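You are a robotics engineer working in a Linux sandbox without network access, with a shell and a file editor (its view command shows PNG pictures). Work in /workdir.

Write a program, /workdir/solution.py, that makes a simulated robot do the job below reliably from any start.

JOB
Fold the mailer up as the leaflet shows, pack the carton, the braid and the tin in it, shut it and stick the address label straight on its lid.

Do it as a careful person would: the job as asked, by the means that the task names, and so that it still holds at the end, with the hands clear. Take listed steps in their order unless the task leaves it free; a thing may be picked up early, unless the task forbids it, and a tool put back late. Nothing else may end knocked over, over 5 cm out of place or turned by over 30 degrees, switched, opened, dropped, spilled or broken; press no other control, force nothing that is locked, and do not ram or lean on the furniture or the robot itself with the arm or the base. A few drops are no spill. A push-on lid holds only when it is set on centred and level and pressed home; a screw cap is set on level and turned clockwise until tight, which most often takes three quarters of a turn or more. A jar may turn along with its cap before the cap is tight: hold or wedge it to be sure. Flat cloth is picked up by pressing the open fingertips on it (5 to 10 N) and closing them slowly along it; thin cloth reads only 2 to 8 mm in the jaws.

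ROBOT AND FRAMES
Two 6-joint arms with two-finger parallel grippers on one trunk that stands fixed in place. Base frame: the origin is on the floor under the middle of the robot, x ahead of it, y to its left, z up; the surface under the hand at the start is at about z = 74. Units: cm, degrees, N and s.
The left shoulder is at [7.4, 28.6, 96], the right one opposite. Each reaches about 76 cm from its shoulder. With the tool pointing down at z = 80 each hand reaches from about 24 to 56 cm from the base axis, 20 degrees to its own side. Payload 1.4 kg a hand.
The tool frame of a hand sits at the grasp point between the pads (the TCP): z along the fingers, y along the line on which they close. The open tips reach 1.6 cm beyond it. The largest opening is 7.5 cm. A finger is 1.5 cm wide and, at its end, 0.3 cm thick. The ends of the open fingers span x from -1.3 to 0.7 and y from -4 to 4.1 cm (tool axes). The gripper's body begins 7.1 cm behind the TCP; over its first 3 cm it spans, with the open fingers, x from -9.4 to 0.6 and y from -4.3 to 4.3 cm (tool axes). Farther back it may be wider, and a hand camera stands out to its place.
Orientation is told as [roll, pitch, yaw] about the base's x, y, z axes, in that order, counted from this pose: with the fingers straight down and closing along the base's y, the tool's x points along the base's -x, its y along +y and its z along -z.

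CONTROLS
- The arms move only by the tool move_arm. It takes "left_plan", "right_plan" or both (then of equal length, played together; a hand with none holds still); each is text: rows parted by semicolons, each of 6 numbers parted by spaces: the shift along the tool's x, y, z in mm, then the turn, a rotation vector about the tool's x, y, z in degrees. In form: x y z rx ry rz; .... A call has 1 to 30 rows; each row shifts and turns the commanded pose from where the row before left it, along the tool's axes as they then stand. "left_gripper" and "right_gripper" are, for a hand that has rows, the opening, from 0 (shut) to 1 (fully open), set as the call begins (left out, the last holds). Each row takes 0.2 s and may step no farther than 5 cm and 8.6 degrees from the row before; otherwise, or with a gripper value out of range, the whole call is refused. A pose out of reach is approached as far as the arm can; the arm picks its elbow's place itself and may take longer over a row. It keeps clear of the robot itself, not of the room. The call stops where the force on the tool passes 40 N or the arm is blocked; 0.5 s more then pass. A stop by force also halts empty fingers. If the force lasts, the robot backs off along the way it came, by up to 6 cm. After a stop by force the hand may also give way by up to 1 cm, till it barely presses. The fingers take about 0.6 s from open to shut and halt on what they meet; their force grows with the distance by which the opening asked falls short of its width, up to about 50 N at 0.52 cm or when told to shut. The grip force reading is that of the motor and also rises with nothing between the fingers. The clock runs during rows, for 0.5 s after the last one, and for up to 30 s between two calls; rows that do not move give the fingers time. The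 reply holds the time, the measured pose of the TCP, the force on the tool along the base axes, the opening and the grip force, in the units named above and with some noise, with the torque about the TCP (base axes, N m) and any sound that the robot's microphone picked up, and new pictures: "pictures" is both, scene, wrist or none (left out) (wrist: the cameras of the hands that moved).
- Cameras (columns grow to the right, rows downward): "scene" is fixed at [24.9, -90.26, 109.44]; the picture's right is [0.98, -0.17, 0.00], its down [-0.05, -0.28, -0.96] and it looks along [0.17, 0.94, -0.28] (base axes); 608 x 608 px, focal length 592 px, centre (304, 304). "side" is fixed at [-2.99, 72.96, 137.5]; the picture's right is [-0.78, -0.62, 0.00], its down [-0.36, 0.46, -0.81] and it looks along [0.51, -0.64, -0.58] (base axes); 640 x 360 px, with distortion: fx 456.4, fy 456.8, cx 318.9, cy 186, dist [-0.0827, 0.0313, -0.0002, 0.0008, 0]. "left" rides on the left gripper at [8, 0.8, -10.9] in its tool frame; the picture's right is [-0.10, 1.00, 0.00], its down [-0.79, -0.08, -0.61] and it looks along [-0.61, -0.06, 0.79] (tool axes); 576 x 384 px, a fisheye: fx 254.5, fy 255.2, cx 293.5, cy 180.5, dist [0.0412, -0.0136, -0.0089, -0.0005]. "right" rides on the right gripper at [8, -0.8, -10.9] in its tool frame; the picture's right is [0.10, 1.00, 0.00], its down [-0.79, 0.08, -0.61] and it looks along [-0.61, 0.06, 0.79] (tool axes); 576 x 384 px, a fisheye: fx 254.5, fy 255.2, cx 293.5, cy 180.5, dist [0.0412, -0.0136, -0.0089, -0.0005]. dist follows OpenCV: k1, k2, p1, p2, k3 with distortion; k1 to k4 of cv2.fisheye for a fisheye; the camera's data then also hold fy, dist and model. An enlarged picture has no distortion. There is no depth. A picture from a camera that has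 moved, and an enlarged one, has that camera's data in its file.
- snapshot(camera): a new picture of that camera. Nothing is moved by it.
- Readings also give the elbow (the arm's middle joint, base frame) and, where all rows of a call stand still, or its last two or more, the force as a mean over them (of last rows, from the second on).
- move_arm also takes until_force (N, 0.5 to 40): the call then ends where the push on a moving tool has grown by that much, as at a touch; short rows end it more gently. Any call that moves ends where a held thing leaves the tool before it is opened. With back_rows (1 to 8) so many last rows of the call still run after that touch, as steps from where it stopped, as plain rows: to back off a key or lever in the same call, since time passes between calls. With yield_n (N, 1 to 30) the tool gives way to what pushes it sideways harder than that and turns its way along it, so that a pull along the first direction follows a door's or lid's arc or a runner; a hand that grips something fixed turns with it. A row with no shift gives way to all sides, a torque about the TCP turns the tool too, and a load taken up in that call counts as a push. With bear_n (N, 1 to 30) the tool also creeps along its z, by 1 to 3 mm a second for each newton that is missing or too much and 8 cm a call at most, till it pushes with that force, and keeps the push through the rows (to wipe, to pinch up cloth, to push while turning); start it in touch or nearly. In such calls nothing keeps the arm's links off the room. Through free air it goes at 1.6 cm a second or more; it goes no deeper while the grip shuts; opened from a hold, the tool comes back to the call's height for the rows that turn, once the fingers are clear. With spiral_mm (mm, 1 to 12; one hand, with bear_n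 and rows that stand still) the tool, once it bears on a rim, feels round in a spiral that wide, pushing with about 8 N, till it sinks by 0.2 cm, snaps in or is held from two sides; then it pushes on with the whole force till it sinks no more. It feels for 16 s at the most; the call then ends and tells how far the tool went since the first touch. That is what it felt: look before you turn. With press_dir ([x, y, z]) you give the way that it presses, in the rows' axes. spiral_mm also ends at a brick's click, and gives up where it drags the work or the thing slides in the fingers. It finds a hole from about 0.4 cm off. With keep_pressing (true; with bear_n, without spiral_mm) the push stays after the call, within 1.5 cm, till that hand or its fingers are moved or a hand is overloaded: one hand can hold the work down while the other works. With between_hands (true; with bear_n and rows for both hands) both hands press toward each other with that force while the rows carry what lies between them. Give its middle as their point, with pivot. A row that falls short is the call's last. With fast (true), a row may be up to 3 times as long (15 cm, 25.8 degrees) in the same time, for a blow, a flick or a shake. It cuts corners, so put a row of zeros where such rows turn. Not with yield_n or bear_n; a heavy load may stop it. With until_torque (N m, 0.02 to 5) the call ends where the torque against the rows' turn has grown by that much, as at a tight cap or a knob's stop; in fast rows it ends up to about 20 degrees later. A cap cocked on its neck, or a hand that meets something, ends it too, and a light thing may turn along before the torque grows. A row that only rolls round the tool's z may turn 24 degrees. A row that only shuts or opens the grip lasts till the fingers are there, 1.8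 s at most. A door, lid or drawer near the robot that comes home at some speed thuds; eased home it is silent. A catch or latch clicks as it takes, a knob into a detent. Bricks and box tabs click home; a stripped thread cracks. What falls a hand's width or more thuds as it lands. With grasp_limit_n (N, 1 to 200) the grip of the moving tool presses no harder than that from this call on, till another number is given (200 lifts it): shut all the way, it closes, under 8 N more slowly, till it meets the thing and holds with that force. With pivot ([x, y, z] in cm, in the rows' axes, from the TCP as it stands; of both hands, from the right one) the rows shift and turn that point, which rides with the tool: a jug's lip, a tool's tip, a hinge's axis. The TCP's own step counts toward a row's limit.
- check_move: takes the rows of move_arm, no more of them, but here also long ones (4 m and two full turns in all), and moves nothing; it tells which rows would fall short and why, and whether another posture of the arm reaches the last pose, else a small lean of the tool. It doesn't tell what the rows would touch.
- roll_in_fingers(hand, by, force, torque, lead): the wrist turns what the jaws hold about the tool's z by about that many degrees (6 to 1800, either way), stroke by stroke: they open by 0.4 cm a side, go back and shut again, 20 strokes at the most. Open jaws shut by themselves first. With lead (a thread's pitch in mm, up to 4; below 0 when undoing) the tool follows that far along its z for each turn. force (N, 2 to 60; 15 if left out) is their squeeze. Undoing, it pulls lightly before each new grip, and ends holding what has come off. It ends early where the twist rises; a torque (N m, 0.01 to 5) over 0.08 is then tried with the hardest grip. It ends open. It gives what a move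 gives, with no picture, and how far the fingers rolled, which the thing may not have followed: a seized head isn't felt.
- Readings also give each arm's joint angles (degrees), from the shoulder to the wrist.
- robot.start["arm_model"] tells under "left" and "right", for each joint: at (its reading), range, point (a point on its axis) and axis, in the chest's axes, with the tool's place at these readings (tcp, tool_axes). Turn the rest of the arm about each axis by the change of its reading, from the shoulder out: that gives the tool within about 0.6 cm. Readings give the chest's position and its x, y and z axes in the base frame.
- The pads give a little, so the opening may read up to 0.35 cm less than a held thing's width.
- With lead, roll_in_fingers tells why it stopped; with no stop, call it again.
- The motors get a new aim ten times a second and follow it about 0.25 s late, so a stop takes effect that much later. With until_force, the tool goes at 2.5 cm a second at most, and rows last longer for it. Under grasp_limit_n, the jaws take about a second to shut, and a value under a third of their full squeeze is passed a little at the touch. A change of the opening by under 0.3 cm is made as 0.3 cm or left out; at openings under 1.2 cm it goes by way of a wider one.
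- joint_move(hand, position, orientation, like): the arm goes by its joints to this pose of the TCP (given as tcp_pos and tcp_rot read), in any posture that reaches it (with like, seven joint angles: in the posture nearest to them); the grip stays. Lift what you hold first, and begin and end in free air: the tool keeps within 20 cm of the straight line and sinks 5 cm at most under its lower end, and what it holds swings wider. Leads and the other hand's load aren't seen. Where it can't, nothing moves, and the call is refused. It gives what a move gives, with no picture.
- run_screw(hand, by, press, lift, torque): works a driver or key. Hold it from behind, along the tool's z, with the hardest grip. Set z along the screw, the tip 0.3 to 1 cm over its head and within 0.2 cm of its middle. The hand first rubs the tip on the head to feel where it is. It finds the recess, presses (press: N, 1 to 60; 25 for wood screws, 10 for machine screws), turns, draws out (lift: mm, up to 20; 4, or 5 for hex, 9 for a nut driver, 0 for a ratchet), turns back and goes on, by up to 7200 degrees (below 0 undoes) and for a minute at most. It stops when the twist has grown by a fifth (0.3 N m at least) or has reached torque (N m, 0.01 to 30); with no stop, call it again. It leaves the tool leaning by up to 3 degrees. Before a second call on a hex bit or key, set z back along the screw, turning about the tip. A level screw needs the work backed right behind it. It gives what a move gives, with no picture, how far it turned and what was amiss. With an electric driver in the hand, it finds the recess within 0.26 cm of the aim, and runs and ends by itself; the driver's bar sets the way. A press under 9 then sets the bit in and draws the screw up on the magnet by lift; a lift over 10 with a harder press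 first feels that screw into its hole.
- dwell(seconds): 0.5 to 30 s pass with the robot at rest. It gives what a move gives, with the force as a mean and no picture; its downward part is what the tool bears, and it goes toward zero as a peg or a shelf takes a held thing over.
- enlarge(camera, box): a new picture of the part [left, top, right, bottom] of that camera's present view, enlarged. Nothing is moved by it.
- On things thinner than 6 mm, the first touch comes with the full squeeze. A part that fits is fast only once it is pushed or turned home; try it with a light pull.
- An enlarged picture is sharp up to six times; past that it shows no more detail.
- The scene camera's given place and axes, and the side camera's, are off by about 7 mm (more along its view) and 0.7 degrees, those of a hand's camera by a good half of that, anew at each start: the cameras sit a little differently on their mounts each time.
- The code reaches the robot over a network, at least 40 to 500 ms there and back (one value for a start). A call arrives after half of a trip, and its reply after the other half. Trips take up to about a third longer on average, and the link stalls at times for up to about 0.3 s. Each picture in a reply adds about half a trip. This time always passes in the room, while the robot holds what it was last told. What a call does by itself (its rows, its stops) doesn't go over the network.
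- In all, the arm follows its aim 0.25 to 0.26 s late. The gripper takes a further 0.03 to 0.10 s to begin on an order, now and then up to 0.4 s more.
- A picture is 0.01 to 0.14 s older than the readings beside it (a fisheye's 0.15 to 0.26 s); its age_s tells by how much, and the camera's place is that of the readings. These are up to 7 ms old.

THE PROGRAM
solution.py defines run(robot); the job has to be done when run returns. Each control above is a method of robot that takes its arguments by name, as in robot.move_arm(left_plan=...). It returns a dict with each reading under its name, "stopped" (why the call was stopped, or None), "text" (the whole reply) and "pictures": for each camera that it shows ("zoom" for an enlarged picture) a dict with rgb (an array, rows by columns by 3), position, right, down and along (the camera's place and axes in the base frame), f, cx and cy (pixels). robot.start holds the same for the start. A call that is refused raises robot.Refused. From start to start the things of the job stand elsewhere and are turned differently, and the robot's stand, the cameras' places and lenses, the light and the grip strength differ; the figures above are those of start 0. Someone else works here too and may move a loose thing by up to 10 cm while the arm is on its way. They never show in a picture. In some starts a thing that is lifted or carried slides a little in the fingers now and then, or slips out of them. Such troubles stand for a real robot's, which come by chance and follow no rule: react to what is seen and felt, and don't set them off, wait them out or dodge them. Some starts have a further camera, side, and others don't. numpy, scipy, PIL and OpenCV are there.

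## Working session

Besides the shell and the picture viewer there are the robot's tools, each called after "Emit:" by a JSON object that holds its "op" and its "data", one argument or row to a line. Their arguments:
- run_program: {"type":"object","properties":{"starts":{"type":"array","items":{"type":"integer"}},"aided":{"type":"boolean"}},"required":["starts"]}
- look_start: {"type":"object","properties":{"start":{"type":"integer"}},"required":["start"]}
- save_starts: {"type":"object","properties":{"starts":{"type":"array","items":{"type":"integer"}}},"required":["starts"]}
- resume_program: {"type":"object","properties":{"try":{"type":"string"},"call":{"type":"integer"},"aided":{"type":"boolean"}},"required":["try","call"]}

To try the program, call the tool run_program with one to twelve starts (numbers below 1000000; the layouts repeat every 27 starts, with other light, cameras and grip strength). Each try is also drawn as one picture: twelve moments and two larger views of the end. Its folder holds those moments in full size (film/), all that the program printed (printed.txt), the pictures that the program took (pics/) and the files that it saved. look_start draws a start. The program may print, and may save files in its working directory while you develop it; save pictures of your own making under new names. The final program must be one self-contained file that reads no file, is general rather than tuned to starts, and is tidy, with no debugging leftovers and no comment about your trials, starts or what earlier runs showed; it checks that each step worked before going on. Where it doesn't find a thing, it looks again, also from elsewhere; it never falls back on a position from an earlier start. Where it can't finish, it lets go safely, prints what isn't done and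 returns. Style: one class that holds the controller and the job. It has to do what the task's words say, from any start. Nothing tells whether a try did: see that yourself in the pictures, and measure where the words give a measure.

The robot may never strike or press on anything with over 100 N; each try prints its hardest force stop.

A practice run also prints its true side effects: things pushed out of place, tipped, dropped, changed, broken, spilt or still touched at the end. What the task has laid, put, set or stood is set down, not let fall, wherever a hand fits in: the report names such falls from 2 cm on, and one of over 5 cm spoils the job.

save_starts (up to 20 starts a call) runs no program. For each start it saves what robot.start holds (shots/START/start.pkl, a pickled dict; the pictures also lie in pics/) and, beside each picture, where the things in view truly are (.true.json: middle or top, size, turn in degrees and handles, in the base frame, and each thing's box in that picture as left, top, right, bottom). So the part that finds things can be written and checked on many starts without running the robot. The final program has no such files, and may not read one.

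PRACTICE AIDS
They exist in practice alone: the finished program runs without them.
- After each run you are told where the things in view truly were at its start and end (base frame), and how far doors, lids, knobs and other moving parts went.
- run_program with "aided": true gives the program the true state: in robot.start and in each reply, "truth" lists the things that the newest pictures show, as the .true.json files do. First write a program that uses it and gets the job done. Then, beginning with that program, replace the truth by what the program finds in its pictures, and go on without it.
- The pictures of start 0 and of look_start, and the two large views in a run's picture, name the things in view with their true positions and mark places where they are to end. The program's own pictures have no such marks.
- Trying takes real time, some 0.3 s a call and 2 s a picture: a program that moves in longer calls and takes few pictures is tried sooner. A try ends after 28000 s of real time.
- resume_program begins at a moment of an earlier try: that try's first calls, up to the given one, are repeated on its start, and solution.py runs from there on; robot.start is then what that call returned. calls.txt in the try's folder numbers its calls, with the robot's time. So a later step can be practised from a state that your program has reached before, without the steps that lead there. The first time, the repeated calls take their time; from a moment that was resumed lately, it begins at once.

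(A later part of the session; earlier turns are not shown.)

```bash
cd /workdir; cat st1.py; echo ------; cat st2.py; echo -----; cat st3.py
```

```text
def drag(c,goal=(38.5,3.5,-90)):
    for k in range(3):
        yaw=np.degrees(np.arctan2(c.B[1,0],c.B[0,0])); dy=goal[2]-yaw; d=np.r_[goal[:2],74]-c.o
        if np.linalg.norm(d)<.6 and abs(dy)<2: break
        c.frame(0,0,-90); B=c.B; c.frame(*(np.r_[goal[:2],74]-d)[:2],yaw); o=c.o
        def way(h,z,t,f=0,n=0):
            at=lambda t:o+d*t+turn([0,0,1],dy*(t-.5))@[0,-SG[h]*10,0]
            e=at(1)-at(0); p,R,w=P(at(t)+[0,0,.3+z+Z[h]],B@side(h,12),F=e/max(.5,np.linalg.norm(e))*f+[0,0,-n]); return p,R,w
        c.move({h:[way(h,5,0),way(h,1,0)] for h in HANDS},{h:0 for h in HANDS})
        c.move({h:[way(h,-.2,0),way(h,-.1,0,0,8),way(h,-.1,0,7,8)] for h in HANDS},step=.4)
        c.move({h:[way(h,-.1,1,7,8)] for h in HANDS},step=1,hold=1)
        c.move({h:[way(h,-.1,1,0,8),way(h,.3,1),way(h,1,1),way(h,8,1)] for h in HANDS}); look(c)
    both(c,lambda h,g:[P([g*14,-2,10],side(h,10))])
OT={'left':'right','right':'left'}
Z={'left':.2,'right':0}
def hold(c,h,u,v,tilt=20,pitch=0,F=15,z=.3):
    R=side(h,tilt,pitch); tp=(.7*(pitch>3),0,1.6); z+=Z[h]
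    c.go(h,P([u,v,z+8],R,tp),P([u,v,z+1],R,tp),grip=0); c.go(h,P([u,v,z-.2],R,tp),P([u,v,z-.1],R,tp,[0,0,-F]),step=.4)
    c.held=lambda: c.go(h,P([u,v,z],R,tp),P([u,v,z+8],R,tp))
def crease(c,h,v,hinge,edge,gap=4.5,pitch=0,top=180):
    g=SG[h]
    def pose(a,r,f=0,tilt=12,dn=0,z0=0):
        R=side(h,tilt,pitch); a=rad(a); tp=low(R,gap)*[1,gap/(gap+.4),1]+[.7*(pitch>3),0,0]
        return P([g*(hinge+r*np.cos(a)),v,z0+r*np.sin(a)],R,tp,[-g*f*np.cos(a),0,-f*np.sin(a)-dn])
    z=Z[h]-.35
    c.go(h,pose(0,edge+.5,z0=8),pose(0,edge+.5,z0=1.2),grip=gap/7.5)
    for k in range(3):
        c.go(h,*[pose(0,edge+.5,z0=z)]*2,*[pose(0,edge+.1,9,z0=z)]*2,*[pose(a,edge,9) for a in (0,2,4,8,13,18,24,30,36,42)],step=.3)
        e=-g*(c.B.T@(c.at(h)[0]-c.aim[h][0]))[0]; c.log('== bite',round(e,2))
        if e<.9: break
        c.go(h,pose(42,edge),pose(38,edge+1.2),pose(0,edge+.5,z0=1.5))
    if not top: return pose
    c.go(h,pose(42,edge),pose(38,edge+1.2),pose(15,edge+1.2,tilt=20),pose(4,edge+.7,tilt=28),pose(8,edge-.4,tilt=28),*[pose(a,edge-.8,tilt=28) for a in (20,35,50)],*[pose(a,edge-1.1,tilt=28+(a-65)/12,z0=.15) for a in range(65,166,20)],pose(top,edge-1.1,tilt=37,z0=.6,dn=2),step=1,hold=2)
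    c.go(h,*[pose(a,edge-.5,tilt=30,z0=.3) for a in (150,120,90,65)],pose(65,edge+5,tilt=20),step=2)
def ears(c,v,pitch):
    for h in ('right','left'):
        hold(c,OT[h],-SG[h]*2.5,v,25,pitch); crease(c,h,v,9,4.65,pitch=pitch); c.held(); look(c,h)
def fears(c): ears(c,-7.5,0)
def bears(c): ears(c,8,10)
def wall(c,h,s,p1):
    g=SG[h]; hold(c,OT[h],-g*2,-1,25,F=18)
    def pose(a,pitch,F=(0,0,0)):
        q=turn([1,0,0],s*a)@[0,s*4.5,3.9]; return P([g*9,s*5.15+q[1],.15+q[2]],side(h,0,pitch),(0,0,.9),F)
    p=pose(0,0)
    c.go(h,(p[0]+[0,0,6],)+p[1:],grip=.4); c.go(h,p); c.go(h,p,grip=0,hold=4,grasp_limit_n=6)
    c.go(h,*[pose(a,a*p1/90) for a in range(15,91,15)],pose(95,p1),step=1); look(c,h,0); zoom(c,'scene')
    p=c.aim[h]; c.move({h:[p]},{h:.4},hold=4)
    c.move({h:[(p[0]+[0,0,9],p[1],np.zeros(6))]}); c.held(); zoom(c,'scene'); look(c,h)
    c.go(h,P([g*16,-2,14],side(h,15)))
def fwall(c): wall(c,'right',-1,0)
def bwall(c): wall(c,'left',1,35)
def flip(c,h,edge,out,R0,reach,top=42,sq=10,gap=7.5):
    """edge: point on the edge; out: outward unit vector; R0: tool down, closing along out"""
    edge=np.array(edge,float); out=np.array(out,float); ax=np.cross(out,[0,0,1]); sy=np.sign(R0[:,1]@out)
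    inner=edge+out*(.4-gap)+[0,0,.3+Z[h]]
    def pose(a,dz=0,F=0,g=gap,sh=0):
        R=turn(ax,a-4)@R0; return P(inner+[0,0,dz]+out*sh,R,(0,-sy*g/2,1.6),[0,0,-F])
    c.go(h,pose(0,7),pose(0,1.2),grip=gap/7.5)
    c.go(h,pose(0,-.1),pose(0,-.1,12),step=.3)
    c.go(h,pose(0,-.1,12,gap-.4),grip=0,hold=6,grasp_limit_n=sq); look(c,h,0)
    c.go(h,*[pose(a,-.1,15,gap-.4) for a in np.linspace(3,top+4,12)],step=3); look(c,h,0)
    c.go(h,pose(top+4,-.1,15,gap-.4),pose(top+4,.3,0,gap-.4),grip=1,grasp_limit_n=200)
    c.go(h,pose(top+4,8)); look(c,h)
RF=tool([0,0,-1],[1,0,0])
def fflip(c):
    c.go('left',P([-18,-2,14],side('left',15)))
    flip(c,'right',[3,-12.4,0],[0,-1,0],RF,7.25)
def fsweep(c):
    def pose(a,r,tilt,t=0):
        R=turn([1,0,0],tilt)@RF; a=rad(a); return P([6.5,-5.15-r*np.cos(a),.15+r*np.sin(a)],R,(0,np.sign(R[1,1])*-2.25,1.6),[0,t*np.sin(a),t*np.cos(a)])
    c.go('right',pose(45,12,10),grip=.6); hold(c,'left',-4,0,25,F=18)
    c.go('right',pose(20,8.5,15),pose(5,7.8,18),pose(8,6.6,18),*[pose(a,6.2,18,2) for a in (20,35,50)],step=1); look(c,'right',0)
    c.go('right',pose(70,6.2,18,2),pose(92,6.2,18,2),step=1,hold=3); look(c,'right',0)
    c.go('right',pose(60,6.4,18),pose(35,6.8,18),pose(35,9,15),pose(60,14,10)); c.held(); look(c,'right')
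    c.go('right',P([16,-2,14],side('right',10)))
def sflip(c): flip(c,'right',[24.3,-2.5,0],[1,0,0],side('right',0),7)
def sroll(c):
    h='right'; g=1; v=-2
    def pose(u,z,tilt,gap=0):
        R=side(h,tilt); return P([g*u,v,z],R,(0,g*np.sign(R[0,1])*-(gap/2+.2),1.6))
    pol=lambda a,r,*k,o=(9.33,.15): pose(o[0]+r*np.cos(rad(a)),o[1]+r*np.sin(rad(a)),*k)
    c.go(h,pol(25,19,30),grip=0); hold(c,'left',-5,0,25,F=18)
    c.go(h,pol(8,16.5,40),pol(2.5,15.8,40),pol(3,14,40),*[pol(a,13.3,40) for a in (10,20,30)],pol(45,13,35),pol(60,12.7,25),step=1.5); look(c,h,0)
    c.go(h,pol(60,12.7,25,6.5),grip=6.5/7.5,step=1.2)
    c.go(h,pol(75,12.5,15,6.5),pol(95,12.4,10,6.5),step=1.5); look(c,h,0)
    for A in ((120,140,160),(180,200)):
        c.go(h,*[pol(a,5,0,6.5,o=(9.33,7.46)) for a in A],step=1); look(c,h,0); zoom(c,'scene',(6,0,5),12)
    c.go(h,pose(4.6,4,0,6.5),step=1); look(c,h,0)
def spinch(c):
    h='right'; R=side(h,0)
    c.go(h,P([8.6,-2,3.5],R),grip=3/7.5,hold=3); look(c,h,0); zoom(c,'scene',(6,0,5),12)
    c.go(h,P([9,-2,3.0],R),grip=0,hold=6,grasp_limit_n=20); look(c,h,0)
    c.go(h,P([9,-2,3.0],R),grip=.4,hold=3); c.go(h,P([9,-2,11],R)); look(c,h,0); zoom(c,'scene',(6,0,5),12); zoom(c,'side',(6,0,5),12)
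------
class Flap:
    """hinge point o, outward unit vector out, R0 tool down closing along out"""
    def __init__(s,h,o,out,edge,R0,gap=4.5,xoff=0):
        s.h=h; s.o=np.array(o,float); s.out=np.array(out,float); s.edge=edge; s.R0=R0; s.gap=gap; s.xoff=xoff
        s.ax=np.cross([0,0,1],s.out); s.sy=np.sign(R0[:,1]@s.out)
    def pose(s,a,r,f=0,tilt=12,dn=0,z0=0,t=0,gap=None):
        R=turn(s.ax,tilt)@s.R0; a=rad(a); e=s.out*np.cos(a)+np.array([0,0,np.sin(a)]); n=-s.out*np.sin(a)+np.array([0,0,np.cos(a)])
        return P(s.o+e*r+[0,0,z0],R,(s.xoff,s.sy*(s.gap if gap is None else gap)/2,1.6),-f*e+t*n-[0,0,dn])
def bite(c,fl,f=14,top=30,t=3,tilt=8,pre=14,n=3):
    h=fl.h; edge=fl.edge; z=Z[h]
    pose=lambda *a,**k: fl.pose(*a,**{'tilt':tilt,**k})
    c.go(h,pose(0,edge+.45,z0=9),pose(0,edge+.45,z0=1.2),grip=fl.gap/7.5)
    c.go(h,pose(0,edge+.45,z0=z),pose(0,edge+.45,z0=z,dn=pre),step=.3)
    c.go(h,pose(0,edge,f,z0=z,dn=pre*.7),step=.3,hold=1)
    c.go(h,pose(0,edge,f,z0=z,dn=0),step=.3)
    c.go(h,*[pose(a,edge,f,t=t) for a in np.linspace(0,top,n+1)[1:]],step=3); look(c,h,0)
    c.go(h,pose(top,edge,3,t=t),pose(top-4,edge+1.2),pose(0,edge+.8,z0=1.5)); look(c,h,0)
def sync(c):
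    T=look(c,'scene',0); a,b=[np.array(T[k]['pivot']) for k in ('mailer front wall','mailer back wall')] if 'mailer front wall' in T and 'mailer back wall' in T else (None,None)
    if 'mailer' in T: c.frame(*T['mailer']['centre'][:2],T['mailer']['yaw'])
RFL=tool([0,0,-1],[-1,0,0])
def press(c,h,u,v,R,F=20,tp=(0,0,1.6),z=.3):
    z+=Z[h]; c.go(h,P([u,v,z+9],R,tp),P([u,v,z+1],R,tp),grip=0); c.go(h,P([u,v,z-.2],R,tp),P([u,v,z-.1],R,tp,[0,0,-F]),step=.4)
    c.held=lambda dz=9: c.go(h,P([u,v,z],R,tp),P([u,v,z+dz],R,tp))
def fbite(c):
    c.go('right',P([14,-12,12],RF)); look(c,'right')
    press(c,'left',2.3,1.5,RFL,22); look(c,'right'); fl=Flap('right',[2.3,-5.15,0],[0,-1,0],7.25,RF); bite(c,fl); pose=fl.pose; e=7.25
    c.held(); c.go('left',P([-6,0,12],side('left',25))); hold(c,'left',-6,-1,30,F=20); fl.o[0]=6.5; look(c,'right')
    c.go('right',pose(1,e+.7,tilt=20),pose(1,e-.4,tilt=20),*[pose(a,e-.9,tilt=20,t=2) for a in (12,20,35,50)],step=1); look(c,'right',0)
    c.go('right',pose(70,6.2,tilt=20,t=3),pose(92,6.2,tilt=20,t=3),step=1,hold=3); look(c,'right',0)
    c.go('right',pose(60,6.4,tilt=20),pose(35,6.8,tilt=20),pose(35,9,tilt=15),pose(60,14)); look(c,'right')
    c.go('right',P([16,-2,14],side('right',10)))
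    c.held()
def sbite(c):
    look(c,'right'); hold(c,'left',6,-1,30,F=20); look(c,'right'); fl=Flap('right',[17.3,-2,0],[1,0,0],7,side('right',0)); bite(c,fl,f=12,top=55,t=1.5,n=5)
    c.go('right',fl.pose(45,12)); c.held()
def screase(c):
    h='right'; hold(c,'left',11,0,35,F=15); fl=Flap(h,[17.3,-2,0],[1,0,0],7,side(h,0)); pose=fl.pose
    c.go(h,pose(15,8.2,tilt=20),pose(4,7.7,tilt=28),pose(6,6.5,tilt=28),*[pose(a,6,tilt=28) for a in (20,35,50,70,90)],step=1,hold=1); look(c,h,0)
    c.go(h,*[pose(a,6,tilt=28) for a in (105,120)],step=1,hold=1); look(c,h,0)
    c.go(h,*[pose(a,6.3,tilt=28) for a in (90,60,40)],pose(40,10,tilt=20),step=2); look(c,h,0); c.held(); zoom(c,'scene',(10,0,5),15)
def root(c,h,s,H=9,S=5.5,top=93,pitch=0,hp=0):
    g=SG[h]; hold(c,OT[h],-g*1,s*2.5,30,hp,F=22)
    def pose(a,du=0,f=0,t=0,d=.5):
        R=side(h,25,pitch); Q=turn([1,0,0],s*a); q=Q@[0,s*S,d]
        return P([g*(9.15+du),s*5.15+q[1],.15+q[2]],R,low(R,4.5)*[1,4.5/4.9,1]*0+[0,0,1.6],Q@[-g*f,0,t])
    p=pose(0,1.5); c.go(h,(p[0]+[0,0,8],)+p[1:],p,grip=0)
    c.go(h,pose(0,.1),pose(0,0,H),step=.5)
    for A in ((10,20,30),(45,60),(75,top)):
        c.go(h,*[pose(a,0,H,4) for a in A],step=1); look(c,h,0)
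    c.go(h,pose(top,0),pose(top,2.5)); look(c,h); p=c.aim[h]; c.move({h:[(p[0]+[0,0,8],p[1],p[2])]}); c.held()
def froot(c): root(c,'right',-1)
def broot(c): root(c,'right',1,pitch=35,hp=35)
def wall2(c,h,s,p0,p1,top,lim=12,S=4.5,d=3.2):
    g=SG[h]
    def pose(a,F=0):
        Q=turn([1,0,0],s*a); q=Q@[0,s*S,d]; return P([g*9,s*5.15+q[1],.15+q[2]],side(h,0,p0+(p1-p0)*a/top),(0,0,.6),Q@[0,0,F])
    p=pose(0)
    c.go(h,(p[0]+[0,0,6],)+p[1:],grip=.4); c.go(h,p); c.go(h,p,grip=0,hold=5,grasp_limit_n=lim)
    c.go(h,*[pose(a,3) for a in np.linspace(0,top,6)[1:]],step=1); look(c,h,0)
    c.go(h,pose(top),grip=.4,hold=4,grasp_limit_n=200); p=c.aim[h]
    c.move({h:[(p[0]+[0,0,9],p[1],np.zeros(6))]}); look(c,h)
def fw2(c):
    hold(c,'left',-5,-2,30,F=18); wall2(c,'right',-1,0,-15,40)
    fl=Flap('right',[6,-5.15,0],[0,-1,0],7.25,RF); pose=fl.pose; e=7.25
    c.go('right',pose(45,15)); c.go('right',pose(15,e+1.5,tilt=20),pose(3,e+.7,tilt=20),pose(3,e-.4,tilt=20),*[pose(a,e-.9,tilt=20,t=2) for a in (12,20,35,50)],step=1); look(c,'right',0)
    c.go('right',pose(70,6.2,tilt=20,t=3),pose(92,6.2,tilt=20,t=3),step=1,hold=3); look(c,'right',0)
    c.go('right',pose(60,6.4,tilt=20),pose(35,6.8,tilt=20),pose(35,9,tilt=15),pose(60,14)); look(c,'right')
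    c.go('right',P([16,-2,14],side('right',10)))
    c.held()
def sroll2(c):
    h='right'; v=-1.5; hold(c,'left',0,0,35,F=18)
    def pose(u,z,tilt,gap=0,F=(0,0,0)): return P([u,v,z],side(h,tilt),(0,0,1.6),F)
    pol=lambda a,r,tilt,F=(0,0,0): pose(9.33+r*np.cos(rad(a)),.15+r*np.sin(rad(a)),tilt,F=F)
    c.go(h,pose(25,10,40),pose(23,1.5,50),grip=0); c.go(h,pose(18.5,.6,50),step=1); look(c,h,0)
    c.go(h,*[pol(a,9,45) for a in (10,20,30,45)],step=1); look(c,h,0); zoom(c,'scene',(10,0,5),14)
    c.go(h,*[pol(a,8.6,35) for a in (60,75,90)],step=1); look(c,h,0); zoom(c,'scene',(10,0,5),14)
    c.go(h,*[pol(a,9,35) for a in (70,50,30)],pol(30,15,30),pol(60,18,10),step=2); look(c,h,0); zoom(c,'scene',(10,0,5),14)
def pin(c,h,u,v,tilt=30,pitch=0,F=20,z=.3):
    hold(c,h,u,v,tilt,pitch,F,z); R=side(h,tilt,pitch); tp=(.7*(pitch>3),0,1.6)
    c.pin=lambda w:P([u,v,z+Z[h]-.1],R,tp,[-.8*w[0],-.8*w[1],-F])
def work(c,h,*poses,grip=None,**kw):
    c.move({h:[c.W(*p) for p in poses],OT[h]:[c.W(*c.pin(p[2])) for p in poses]},None if grip is None else {h:grip},**kw)
def bite2(c,fl,f=13,top=30,t=4,tilt=8,pre=14,n=3):
    h=fl.h; edge=fl.edge; z=Z[h]
    pose=lambda *a,**k: fl.pose(*a,**{'tilt':tilt,**k})
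    c.go(h,pose(0,edge+.4,z0=9),pose(0,edge+.4,z0=1.2),grip=fl.gap/7.5)
    c.go(h,pose(0,edge+.4,z0=z),pose(0,edge+.4,z0=z,dn=pre),step=.3)
    work(c,h,pose(0,edge,f,z0=z,dn=pre*.7),step=.3,hold=1)
    work(c,h,pose(0,edge,f,z0=z,dn=0),*[pose(a,edge,f,t=t) for a in np.linspace(0,top,n+1)[1:]],step=3); look(c,h,0)
    work(c,h,pose(top,edge,3,t=t),pose(top-4,edge+1.2),pose(0,edge+.8,z0=1.5)); look(c,h)
def fw3(c):
    c.go('right',P([14,-12,14],RF)); look(c,'right'); pin(c,'left',-2,-2.5,32,F=20); look(c,'right')
    fl=Flap('right',[4,-5.15,0],[0,-1,0],7.25,RF); pose=fl.pose; e=7.25; bite2(c,fl)
    work(c,'right',pose(2,e+.7,tilt=20),pose(2,e-.4,tilt=20),*[pose(a,e-.9,tilt=20,t=4) for a in (12,20,35,50)],step=1); look(c,'right',0)
    work(c,'right',pose(70,6.2,tilt=20,t=4),pose(90,6.2,tilt=20,t=4),step=1,hold=3); look(c,'right',0)
    work(c,'right',pose(60,6.4,tilt=20),pose(35,6.8,tilt=20),pose(35,9,tilt=15),pose(60,14)); look(c,'right')
    c.go('right',P([16,-2,14],side('right',10)))
    c.held()
def sroll3(c):
    h='right'; v=-1.5; look(c,h); pin(c,'left',0,0,35,F=18)
    def pose(u,z,tilt,gap=0,F=(0,0,0)): return P([u,v,z],side(h,tilt),(0,0,1.6),F)
    pol=lambda a,r,tilt,F=(0,0,0): pose(9.33+r*np.cos(rad(a)),.15+r*np.sin(rad(a)),tilt,F=F)
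    c.go(h,pose(25.5,10,40),pose(25.5,1.5,40),grip=0); c.go(h,pose(25,.6,45),pose(22.5,.6,45),step=1); look(c,h,0)
    c.go(h,*[pol(a,13,45) for a in (10,20,30,45)],step=1.5); look(c,h,0)
    c.go(h,*[pol(a,12.8,35) for a in (60,75,90)],step=1.5); look(c,h,0); zoom(c,'scene',(10,0,5),14)
    c.go(h,*[pol(a,13,35) for a in (70,50,35)],pol(35,18,30),pol(60,20,10),step=2); look(c,h,0); zoom(c,'scene',(10,0,5),14); c.held()
def sroll4(c):
    h='right'; v=-1.5; look(c,h); pin(c,'left',-2,1,30,F=18); G=6.5
    def pose(u,z,tilt,gap=G):
        R=side(h,tilt); return P([u,v,z],R,(0,-np.sign(R[0,1])*(gap/2+.1),1.6))
    pol=lambda a,r,*k,o=(9.33,.15): pose(o[0]+r*np.cos(rad(a)),o[1]+r*np.sin(rad(a)),*k)
    c.go(h,pol(50,20,30),pol(30,17,35),grip=G/7.5)
    c.go(h,pol(30,13,35),pol(45,13,35),pol(60,13,30),pol(75,12.8,25),pol(90,12.8,20),pol(100,12.6,15),step=1.5); look(c,h,0)
    for A in ((120,140,160),(180,200)):
        c.go(h,*[pol(a,4.8,(180-a)/6*(a<180),o=(9.2,7.6)) for a in A],step=1); look(c,h,0); zoom(c,'scene',(6,0,5),12)
    c.go(h,pose(4.8,4,0),step=1); look(c,h,0)
    R=side(h,0)
    c.go(h,P([8.6,v,5],R),grip=3/7.5,hold=3); look(c,h,0); zoom(c,'scene',(6,0,5),12)
    c.go(h,P([9,v,4.5],R),grip=0,hold=8,grasp_limit_n=20); look(c,h,0); zoom(c,'scene',(6,0,5),12)
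    c.go(h,P([9,v,4.5],R),grip=.4,hold=3,grasp_limit_n=200); c.go(h,P([9,v,12],R)); look(c,h,0); zoom(c,'scene',(6,0,5),12); zoom(c,'side',(6,0,5),12); c.held()
def screase2(c,top=100):
    h='right'; look(c,h); hold(c,'left',11,0,35,F=15); fl=Flap(h,[17.3,-2,0],[1,0,0],7,side(h,0)); pose=fl.pose
    c.go(h,pose(25,12,tilt=20),pose(15,8.4,tilt=20),pose(4,7.9,tilt=28),grip=.6); c.go(h,pose(6,6.5,tilt=28),*[pose(a,6,tilt=28) for a in (20,35,50,70,85,top)],step=1,hold=1); look(c,h,0)
    c.go(h,*[pose(a,6.3,tilt=28) for a in (80,60,30)],pose(30,10,tilt=20),step=2); look(c,h,0); c.held()
def sroll5(c):
    h='right'; v=-1.5; look(c,h); pin(c,'left',-2,1,30,F=18); G=6.5
    def pose(al,be,tilt,r=5.6,gap=G):
        R=side(h,tilt); al=rad(al); be=rad(be)+al
        return P([9.33+7.9*np.cos(al)+r*np.cos(be),v,.15+7.9*np.sin(al)+r*np.sin(be)],R,(0,-np.sign(R[0,1])*(gap/2+.1),1.6))
    c.go(h,pose(10,20,35,12),pose(0,20,35,8),grip=G/7.5)
    c.go(h,pose(0,25,35,6),pose(0,45,35),pose(5,70,35),pose(20,70,35),pose(40,70,30),step=1.5); look(c,h,0)
    c.go(h,pose(60,70,20),pose(75,70,10),pose(88,72,5,5.3),step=1.5); look(c,h,0); zoom(c,'scene',(6,0,5),12)
    for A in ((90,105),(120,135)):
        c.go(h,*[pose(88,a,0,5.3) for a in A],step=1); look(c,h,0); zoom(c,'scene',(6,0,5),12)
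    R=side(h,0)
    c.go(h,P([8.6,v,5],R),grip=3/7.5,hold=3); look(c,h,0); zoom(c,'scene',(6,0,5),12)
    c.go(h,P([9,v,4.5],R),grip=0,hold=8,grasp_limit_n=20); look(c,h,0); zoom(c,'scene',(6,0,5),12)
    c.go(h,P([9,v,4.5],R),grip=.4,hold=3,grasp_limit_n=200); c.go(h,P([9,v,14],R)); look(c,h,0); zoom(c,'scene',(6,0,5),12); c.held()
def screase3(c):
    h='right'; look(c,h); R=side('left',40)
    c.go('left',P([4,0,12],R),P([9,0,5],R),grip=0); c.go('left',P([12,0,2.2],R),P([12.5,0,.4],R),P([12.5,0,.4],R,F=[0,0,-12]),step=.6); look(c,h,0)
    fl=Flap(h,[17.3,-2,0],[1,0,0],7,side(h,0),gap=0); pose=fl.pose
    c.go(h,pose(45,13,tilt=20),pose(15,8.4,tilt=20),pose(4,7.9,tilt=40),grip=0); c.go(h,pose(6,6,tilt=40),*[pose(a,5.5,tilt=40) for a in (20,35,50,70,85,100)],step=1,hold=1); look(c,h,0)
    c.go('left',P([12.5,0,1],R),P([4,0,2],R),P([2,0,.4],R),P([2,0,.4],R,F=[0,0,-15]),step=1); look(c,h,0)
    c.go(h,*[pose(a,5.3,tilt=35) for a in (115,130,145,160)],pose(178,5.3,tilt=30,z0=.6,dn=3),step=1,hold=1); look(c,h,0); zoom(c,'scene',(10,0,5),12)
    c.go(h,*[pose(a,6,tilt=30,z0=.5) for a in (150,120,90,70,50)],pose(50,12,tilt=20),step=2); look(c,h,0); zoom(c,'scene',(10,0,5),12)
    c.go('left',P([2,0,1],R),P([-1,0,10],R))
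def screase4(c):
    h='right'; look(c,h); R=side('left',42)
    c.go('left',P([4,0,12],R),P([9,0,4],R),grip=0); c.go('left',P([11,0,1.5],R),P([11.3,0,.4],R),P([11.3,0,.4],R,F=[0,0,-15]),step=.6)
    fl=Flap(h,[17.3,-2,0],[1,0,0],7,side(h,0),gap=0); pose=fl.pose
    c.go(h,pose(45,13,tilt=20),pose(20,8.6,tilt=35),grip=0); c.go(h,*[pose(a,5.5,tilt=40) for a in (20,35,50,70,85,100,115,130)],step=1,hold=1); look(c,h,0)
    c.go(h,*[pose(a,6,tilt=35) for a in (100,70,40)],pose(35,10,tilt=25),step=2)
    c.go('left',P([11.3,0,1],R),P([6,0,4],R),P([2,0,9],R),step=2); look(c,h); pin(c,'left',4,0,35,F=18)
    work(c,h,pose(60,9,tilt=30),*[pose(a,6,tilt=30) for a in (60,80,100,115)],*[pose(a,5.3,tilt=25,z0=.3) for a in (130,145,160)],pose(178,5.3,tilt=25,z0=.7,dn=3),step=1,hold=1); look(c,h,0)
    c.go(h,*[pose(a,6,tilt=25,z0=.5) for a in (150,120,90,70,50)],pose(50,12,tilt=20),step=2); look(c,h,0); zoom(c,'scene',(10,0,5),12); c.held()
def sroll6(c):
    h='right'; v=-1.5; look(c,h); pin(c,'left',-2,1,30,F=18); G=7.5
    def pose(al,tilt,r=6.3,gap=G,o=.15):
        R=side(h,tilt); al=rad(al)
        return P([9.33+r*np.cos(al)+o*np.sin(al),v,.15+r*np.sin(al)-o*np.cos(al)],R,(0,np.sign(R[0,1])*gap/2,1.6))
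    c.go(h,P([18,v,14],side(h,15)),P([17.5,v,4],side(h,25)),grip=1)
    c.go(h,pose(5,30,8.5),pose(5,30,6.8),pose(20,30,6.8),pose(40,30,6.8),pose(55,30,6.8),step=1.5); look(c,h,0); zoom(c,'scene',(8,0,5),12)
    c.go(h,pose(70,25,7),pose(82,15,7),step=1.5); look(c,h,0); zoom(c,'scene',(8,0,5),12)
    c.go(h,pose(86,8,6),pose(88,3,4),step=1); look(c,h,0); zoom(c,'scene',(6,0,5),12)
    R=side(h,0)
    c.go(h,P([8.2,v,5],R),grip=3/7.5,hold=3,step=.7); look(c,h,0); zoom(c,'scene',(6,0,5),12)
    c.go(h,P([9,v,4.5],R),grip=0,hold=8,grasp_limit_n=20); look(c,h,0); zoom(c,'scene',(6,0,5),12)
    c.go(h,P([9,v,4.5],R),grip=.4,hold=3,grasp_limit_n=200); c.go(h,P([9,v,14],R)); look(c,h,0); zoom(c,'scene',(6,0,5),12); c.held()
def sroll7(c):
    h='right'; v=-1.5; look(c,h); pin(c,'left',-2,1,30,F=18); G=5.3
    def pose(al,tilt,r=6.3,gap=G,o=.15):
        R=side(h,tilt); al=rad(al)
        return P([9.33+r*np.cos(al)+o*np.sin(al),v,.15+r*np.sin(al)-o*np.cos(al)],R,(0,np.sign(R[0,1])*gap/2,1.6))
    c.go(h,P([21,v,14],side(h,30)),P([21,v,4],side(h,45)),grip=0)
    c.go(h,pose(3,45,9.5,0),*[pose(a,t,6.5,0) for a,t in ((3,45),(20,50),(40,50),(60,45),(80,35),(95,30))],step=1.5); look(c,h,0)
    c.go(h,pose(70,40,6.5,0),pose(40,45,6.5,0),pose(38,45,11,0),step=2); look(c,h,0)
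    c.go(h,pose(45,42,11,o=.8),grip=G/7.5); zoom(c,'scene',(8,0,5),12)
    c.go(h,pose(45,42,6.3,o=.8),step=1); look(c,h,0)
    c.go(h,*[pose(a,88-a,6.3) for a in (55,70,88)],step=1); look(c,h,0); zoom(c,'scene',(8,0,5),12)
    c.go(h,pose(88,0,3.5),step=1); look(c,h,0); zoom(c,'scene',(6,0,5),12)
    R=side(h,0)
    c.go(h,P([8.2,v,4.5],R),grip=2.6/7.5,hold=3,step=.7); look(c,h,0); zoom(c,'scene',(6,0,5),12)
    c.go(h,P([9,v,4.5],R),grip=0,hold=8,grasp_limit_n=20); look(c,h,0); zoom(c,'scene',(6,0,5),12)
    c.go(h,P([9,v,4.5],R),grip=.4,hold=3,grasp_limit_n=200); c.go(h,P([9,v,14],R)); look(c,h,0); zoom(c,'scene',(6,0,5),12); c.held()
def screase5(c):
    h='right'; look(c,h); R=side('left',42)
    c.go('left',P([4,0,12],R),P([9,0,5],R),grip=0); c.go('left',P([11.3,0,2],R),P([11.5,0,.4],R),P([11.5,0,.4],R,F=[0,0,-18]),step=.6)
    fl=Flap(h,[16.7,-2,.15],[1,0,0],7,side(h,0),gap=0); pose=fl.pose
    c.go(h,pose(45,13,tilt=20),pose(15,9,tilt=45),pose(3,8.5,tilt=50),grip=0)
    c.go(h,pose(4,6.5,tilt=50),pose(15,5,tilt=55),pose(25,3,tilt=55),step=1); look(c,h,0)
    for A in (((40,3),(55,3.2)),((70,3.5),(85,3.8)),((100,4.1),(115,4.4)),((130,4.6),)):
        c.go(h,*[pose(a,r,tilt=55-max(0,a-55)/4) for a,r in A],step=1,hold=1); look(c,h,0)
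    c.go(h,*[pose(a,5.5,tilt=40) for a in (100,70,40)],pose(35,10,tilt=25),step=2); look(c,h,0)
    c.go('left',P([11.5,0,1],R),P([6,0,4],R),P([2,0,9],R),step=2); look(c,h); zoom(c,'scene',(12,0,5),12)
def sroll8(c):
    h='right'; v=-1.5; look(c,h); pin(c,'left',-2,1,30,F=18); G=5.3
    def pose(al,tilt,r=6.3,gap=G,o=.15):
        R=side(h,tilt); al=rad(al)
        return P([9.33+r*np.cos(al)+o*np.sin(al),v,.15+r*np.sin(al)-o*np.cos(al)],R,(0,np.sign(R[0,1])*gap/2,1.6))
    c.go(h,P([23,v,14],side(h,30)),P([22,v,4],side(h,45)),grip=0)
    c.go(h,pose(3,45,9.5,0),*[pose(a,t,6.5,0) for a,t in ((3,45),(20,50),(40,50),(60,45),(80,35),(95,30))],step=1.5); look(c,h,0)
    c.go(h,pose(70,40,6.5,0),pose(40,45,6.5,0),pose(36,45,12,0),step=2); look(c,h,0)
    c.go(h,pose(40,55,13.5,o=.8),grip=G/7.5); zoom(c,'scene',(8,0,5),12)
    c.go(h,pose(43,55,10,o=.8),pose(45,48,6.3,o=.8),step=1); look(c,h,0)
    c.go(h,*[pose(a,88-a,6.3) for a in (55,70,88)],step=1); look(c,h,0); zoom(c,'scene',(8,0,5),12)
    c.go(h,pose(88,0,3.5),step=1); look(c,h,0); zoom(c,'scene',(6,0,5),12)
    R=side(h,0)
    c.go(h,P([8.2,v,4.5],R),grip=2.6/7.5,hold=3,step=.7); look(c,h,0); zoom(c,'scene',(6,0,5),12)
    c.go(h,P([9,v,4.5],R),grip=0,hold=8,grasp_limit_n=20); look(c,h,0); zoom(c,'scene',(6,0,5),12)
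    c.go(h,P([9,v,4.5],R),grip=.4,hold=3,grasp_limit_n=200); c.go(h,P([9,v,14],R)); look(c,h,0); zoom(c,'scene',(6,0,5),12); c.held()
-----
def eargrab(c,h,a0,a1,p0,p1,lim=30,S=4.5,d=3.0):
    g=SG[h]
    def pose(a,F=0):
        Q=turn([1,0,0],a); q=Q@[0,S,d]; return P([g*9,5.15+q[1],.15+q[2]],side(h,0,p0+(p1-p0)*(a-a0)/(a1-a0)),(0,0,.3),Q@[0,0,F])
    p=pose(a0)
    c.go(h,(p[0]-p[1][:,2]*7,)+p[1:],grip=.4); c.go(h,p); c.go(h,p,grip=0,hold=5,grasp_limit_n=lim)
    work(c,h,*[pose(a,3) for a in np.linspace(a0,a1,6)[1:]],step=1); look(c,h,0)
    c.go(h,pose(a1),grip=.4,hold=4,grasp_limit_n=200); p=c.aim[h]
    c.move({h:[(p[0]-p[1][:,2]*7,p[1],np.zeros(6))]}); return look(c,h)
def bw3(c):
    look(c,'right'); pin(c,'left',-1,1,18,30,F=22)
    T=eargrab(c,'right',0,50,9,41,lim=20)
    a=T['mailer back wall']['now']; T=eargrab(c,'right',a,a+55,3,41,lim=20)
    c.go('right',P([16,0,16],side('right',10))); c.held(); zoom(c,'scene',(0,0,5),16)
RL=turn([0,1,0],-32)@RFL
def fhold(c):
    h='left'; c.go(h,P([-12,-8,16],side(h,15)),P([-8,-12,14],RL),grip=.6); pin(c,'right',1,0,20,F=20); look(c,h)
    fl=Flap(h,[-5,-5.15,0],[0,-1,0],7.25,RL); pose=fl.pose; e=7.25
    c.go(h,pose(35,10,tilt=20),pose(20,8.5,tilt=20))
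    work(c,h,*[pose(a,e-1,tilt=20,t=4*(a>30)) for a in (22,35,50,70)],pose(88,6.2,tilt=12,t=4),pose(90,4,tilt=0,t=4),step=1); look(c,h,0)
    work(c,h,P([-5,-5.15,4.4],RL,(0,0,.9)),grip=0,hold=4,step=.8,grasp_limit_n=200)
    c.go(h,P([-5,-5.15,4.4],RL,(0,0,.9),[0,0,-12]),step=.8); c.held(); c.go('right',P([18,-2,16],side('right',15))); look(c,'right',0); zoom(c,'scene',(0,0,5),16)
def sroll9(c,h='right',v=-2):
    G=5.3; g=SG[h]
    def pose(u,z,tilt,gap=G):
        R=side(h,tilt); return P([g*u,v,z],R,(0,-g*np.sign(R[0,1])*(gap/2+.1),1.6))
    pol=lambda a,r,*k,o=(9.33,.15): pose(o[0]+r*np.cos(rad(a)),o[1]+r*np.sin(rad(a)),*k)
    c.go(h,pose(25.5,10,40,0),pose(25.5,1.5,40,0),grip=0); c.go(h,pose(25,.6,45,0),pose(22.5,.6,45,0),*[pol(a,13,45,0) for a in (10,20,30,45)],step=1.5); look(c,h,0)
    c.go(h,pol(50,12.8,40),grip=G/7.5,step=1)
    c.go(h,pol(65,12.5,38),pol(80,11.5,35),pol(87,10.5,35),step=1.5); look(c,h,0)
    top=(9.33,7.46)
    c.go(h,pol(100,3.1,35,o=top),pol(120,3.3,32,o=top),pol(140,3.7,27,o=top),step=1); look(c,h,0); zoom(c,'scene',(6,0,5),12)
    c.go(h,pol(160,4.2,20,o=top),pol(180,4.7,13,o=top),step=1); look(c,h,0)
    c.go(h,pose(4.5,5.5,5),pose(4.5,3.3,0),step=1); look(c,h,0); zoom(c,'scene',(6,0,5),12)
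    R=side(h,0)
    c.go(h,P([g*8.2,v,3.3],R),grip=2.6/7.5,hold=3,step=.7); look(c,h,0)
    c.go(h,P([g*9,v,3.3],R),grip=0,hold=8,grasp_limit_n=30); look(c,h,0); zoom(c,'scene',(6,0,5),12)
    c.go(h,P([g*9,v,3.3],R),grip=.4,hold=3,grasp_limit_n=200); c.go(h,P([g*9,v,12],R)); look(c,h,0); zoom(c,'scene',(6,0,5),12)
def toppress(c):
    h='right'; R=side(h,25)
    c.go(h,P([8.8,0,11],R),P([8.8,0,8.3],R),grip=0); c.go(h,P([8.8,0,7.5],R),P([8.8,0,7.5],R,F=[0,0,-14]),step=.4,hold=2); look(c,h,0)
    c.log('== keys',[k for k in c.r if not k.startswith(('left_','right_'))]); c.go(h,P([8.8,0,8],R),P([12,0,14],R)); look(c,h,0)
    h='left'; c.go(h,P([-5,-5.15,4.4],RL,(0,0,.9))); c.go(h,P([-5,-5.15,4.4],RL,(0,0,.9)),grip=.5,hold=3)
    c.go(h,P([-9,-5.15,13],RL,(0,0,.9))); look(c,'right'); zoom(c,'scene',(0,0,5),14); c.go(h,P([-12,-2,16],side(h,10)))
def bhome(c):
    pin(c,'right',1,1,12,38,F=22); T=look(c,'left'); h='left'; g=-1; a0=13; S=4.3; d=2.8
    def pose(a,F=0):
        Q=turn([1,0,0],a); q=Q@[0,S,d]; return P([g*9,5.15+q[1],.15+q[2]],side(h,0,8+34*min(1,(a-a0)/50)),(0,0,0),Q@[0,0,F])
    p=pose(a0)
    c.go(h,(p[0]-p[1][:,2]*7,)+p[1:],grip=.4); c.go(h,p); c.go(h,p,grip=0,hold=5,grasp_limit_n=25)
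    for A,F in (((a0+5,30,45),7),((60,72),7),((82,90),7),((90,),14)):
        work(c,h,*[pose(a,F) for a in A],step=1,hold=1); look(c,h,0)
    zoom(c,'scene',(0,0,5),14)
    work(c,h,pose(90)); c.go(h,pose(90),grip=.4,hold=4,grasp_limit_n=200); p=c.aim[h]
    c.move({h:[(p[0]-p[1][:,2]*9,p[1],np.zeros(6))]}); look(c,h,0); zoom(c,'scene',(0,0,5),14)
```

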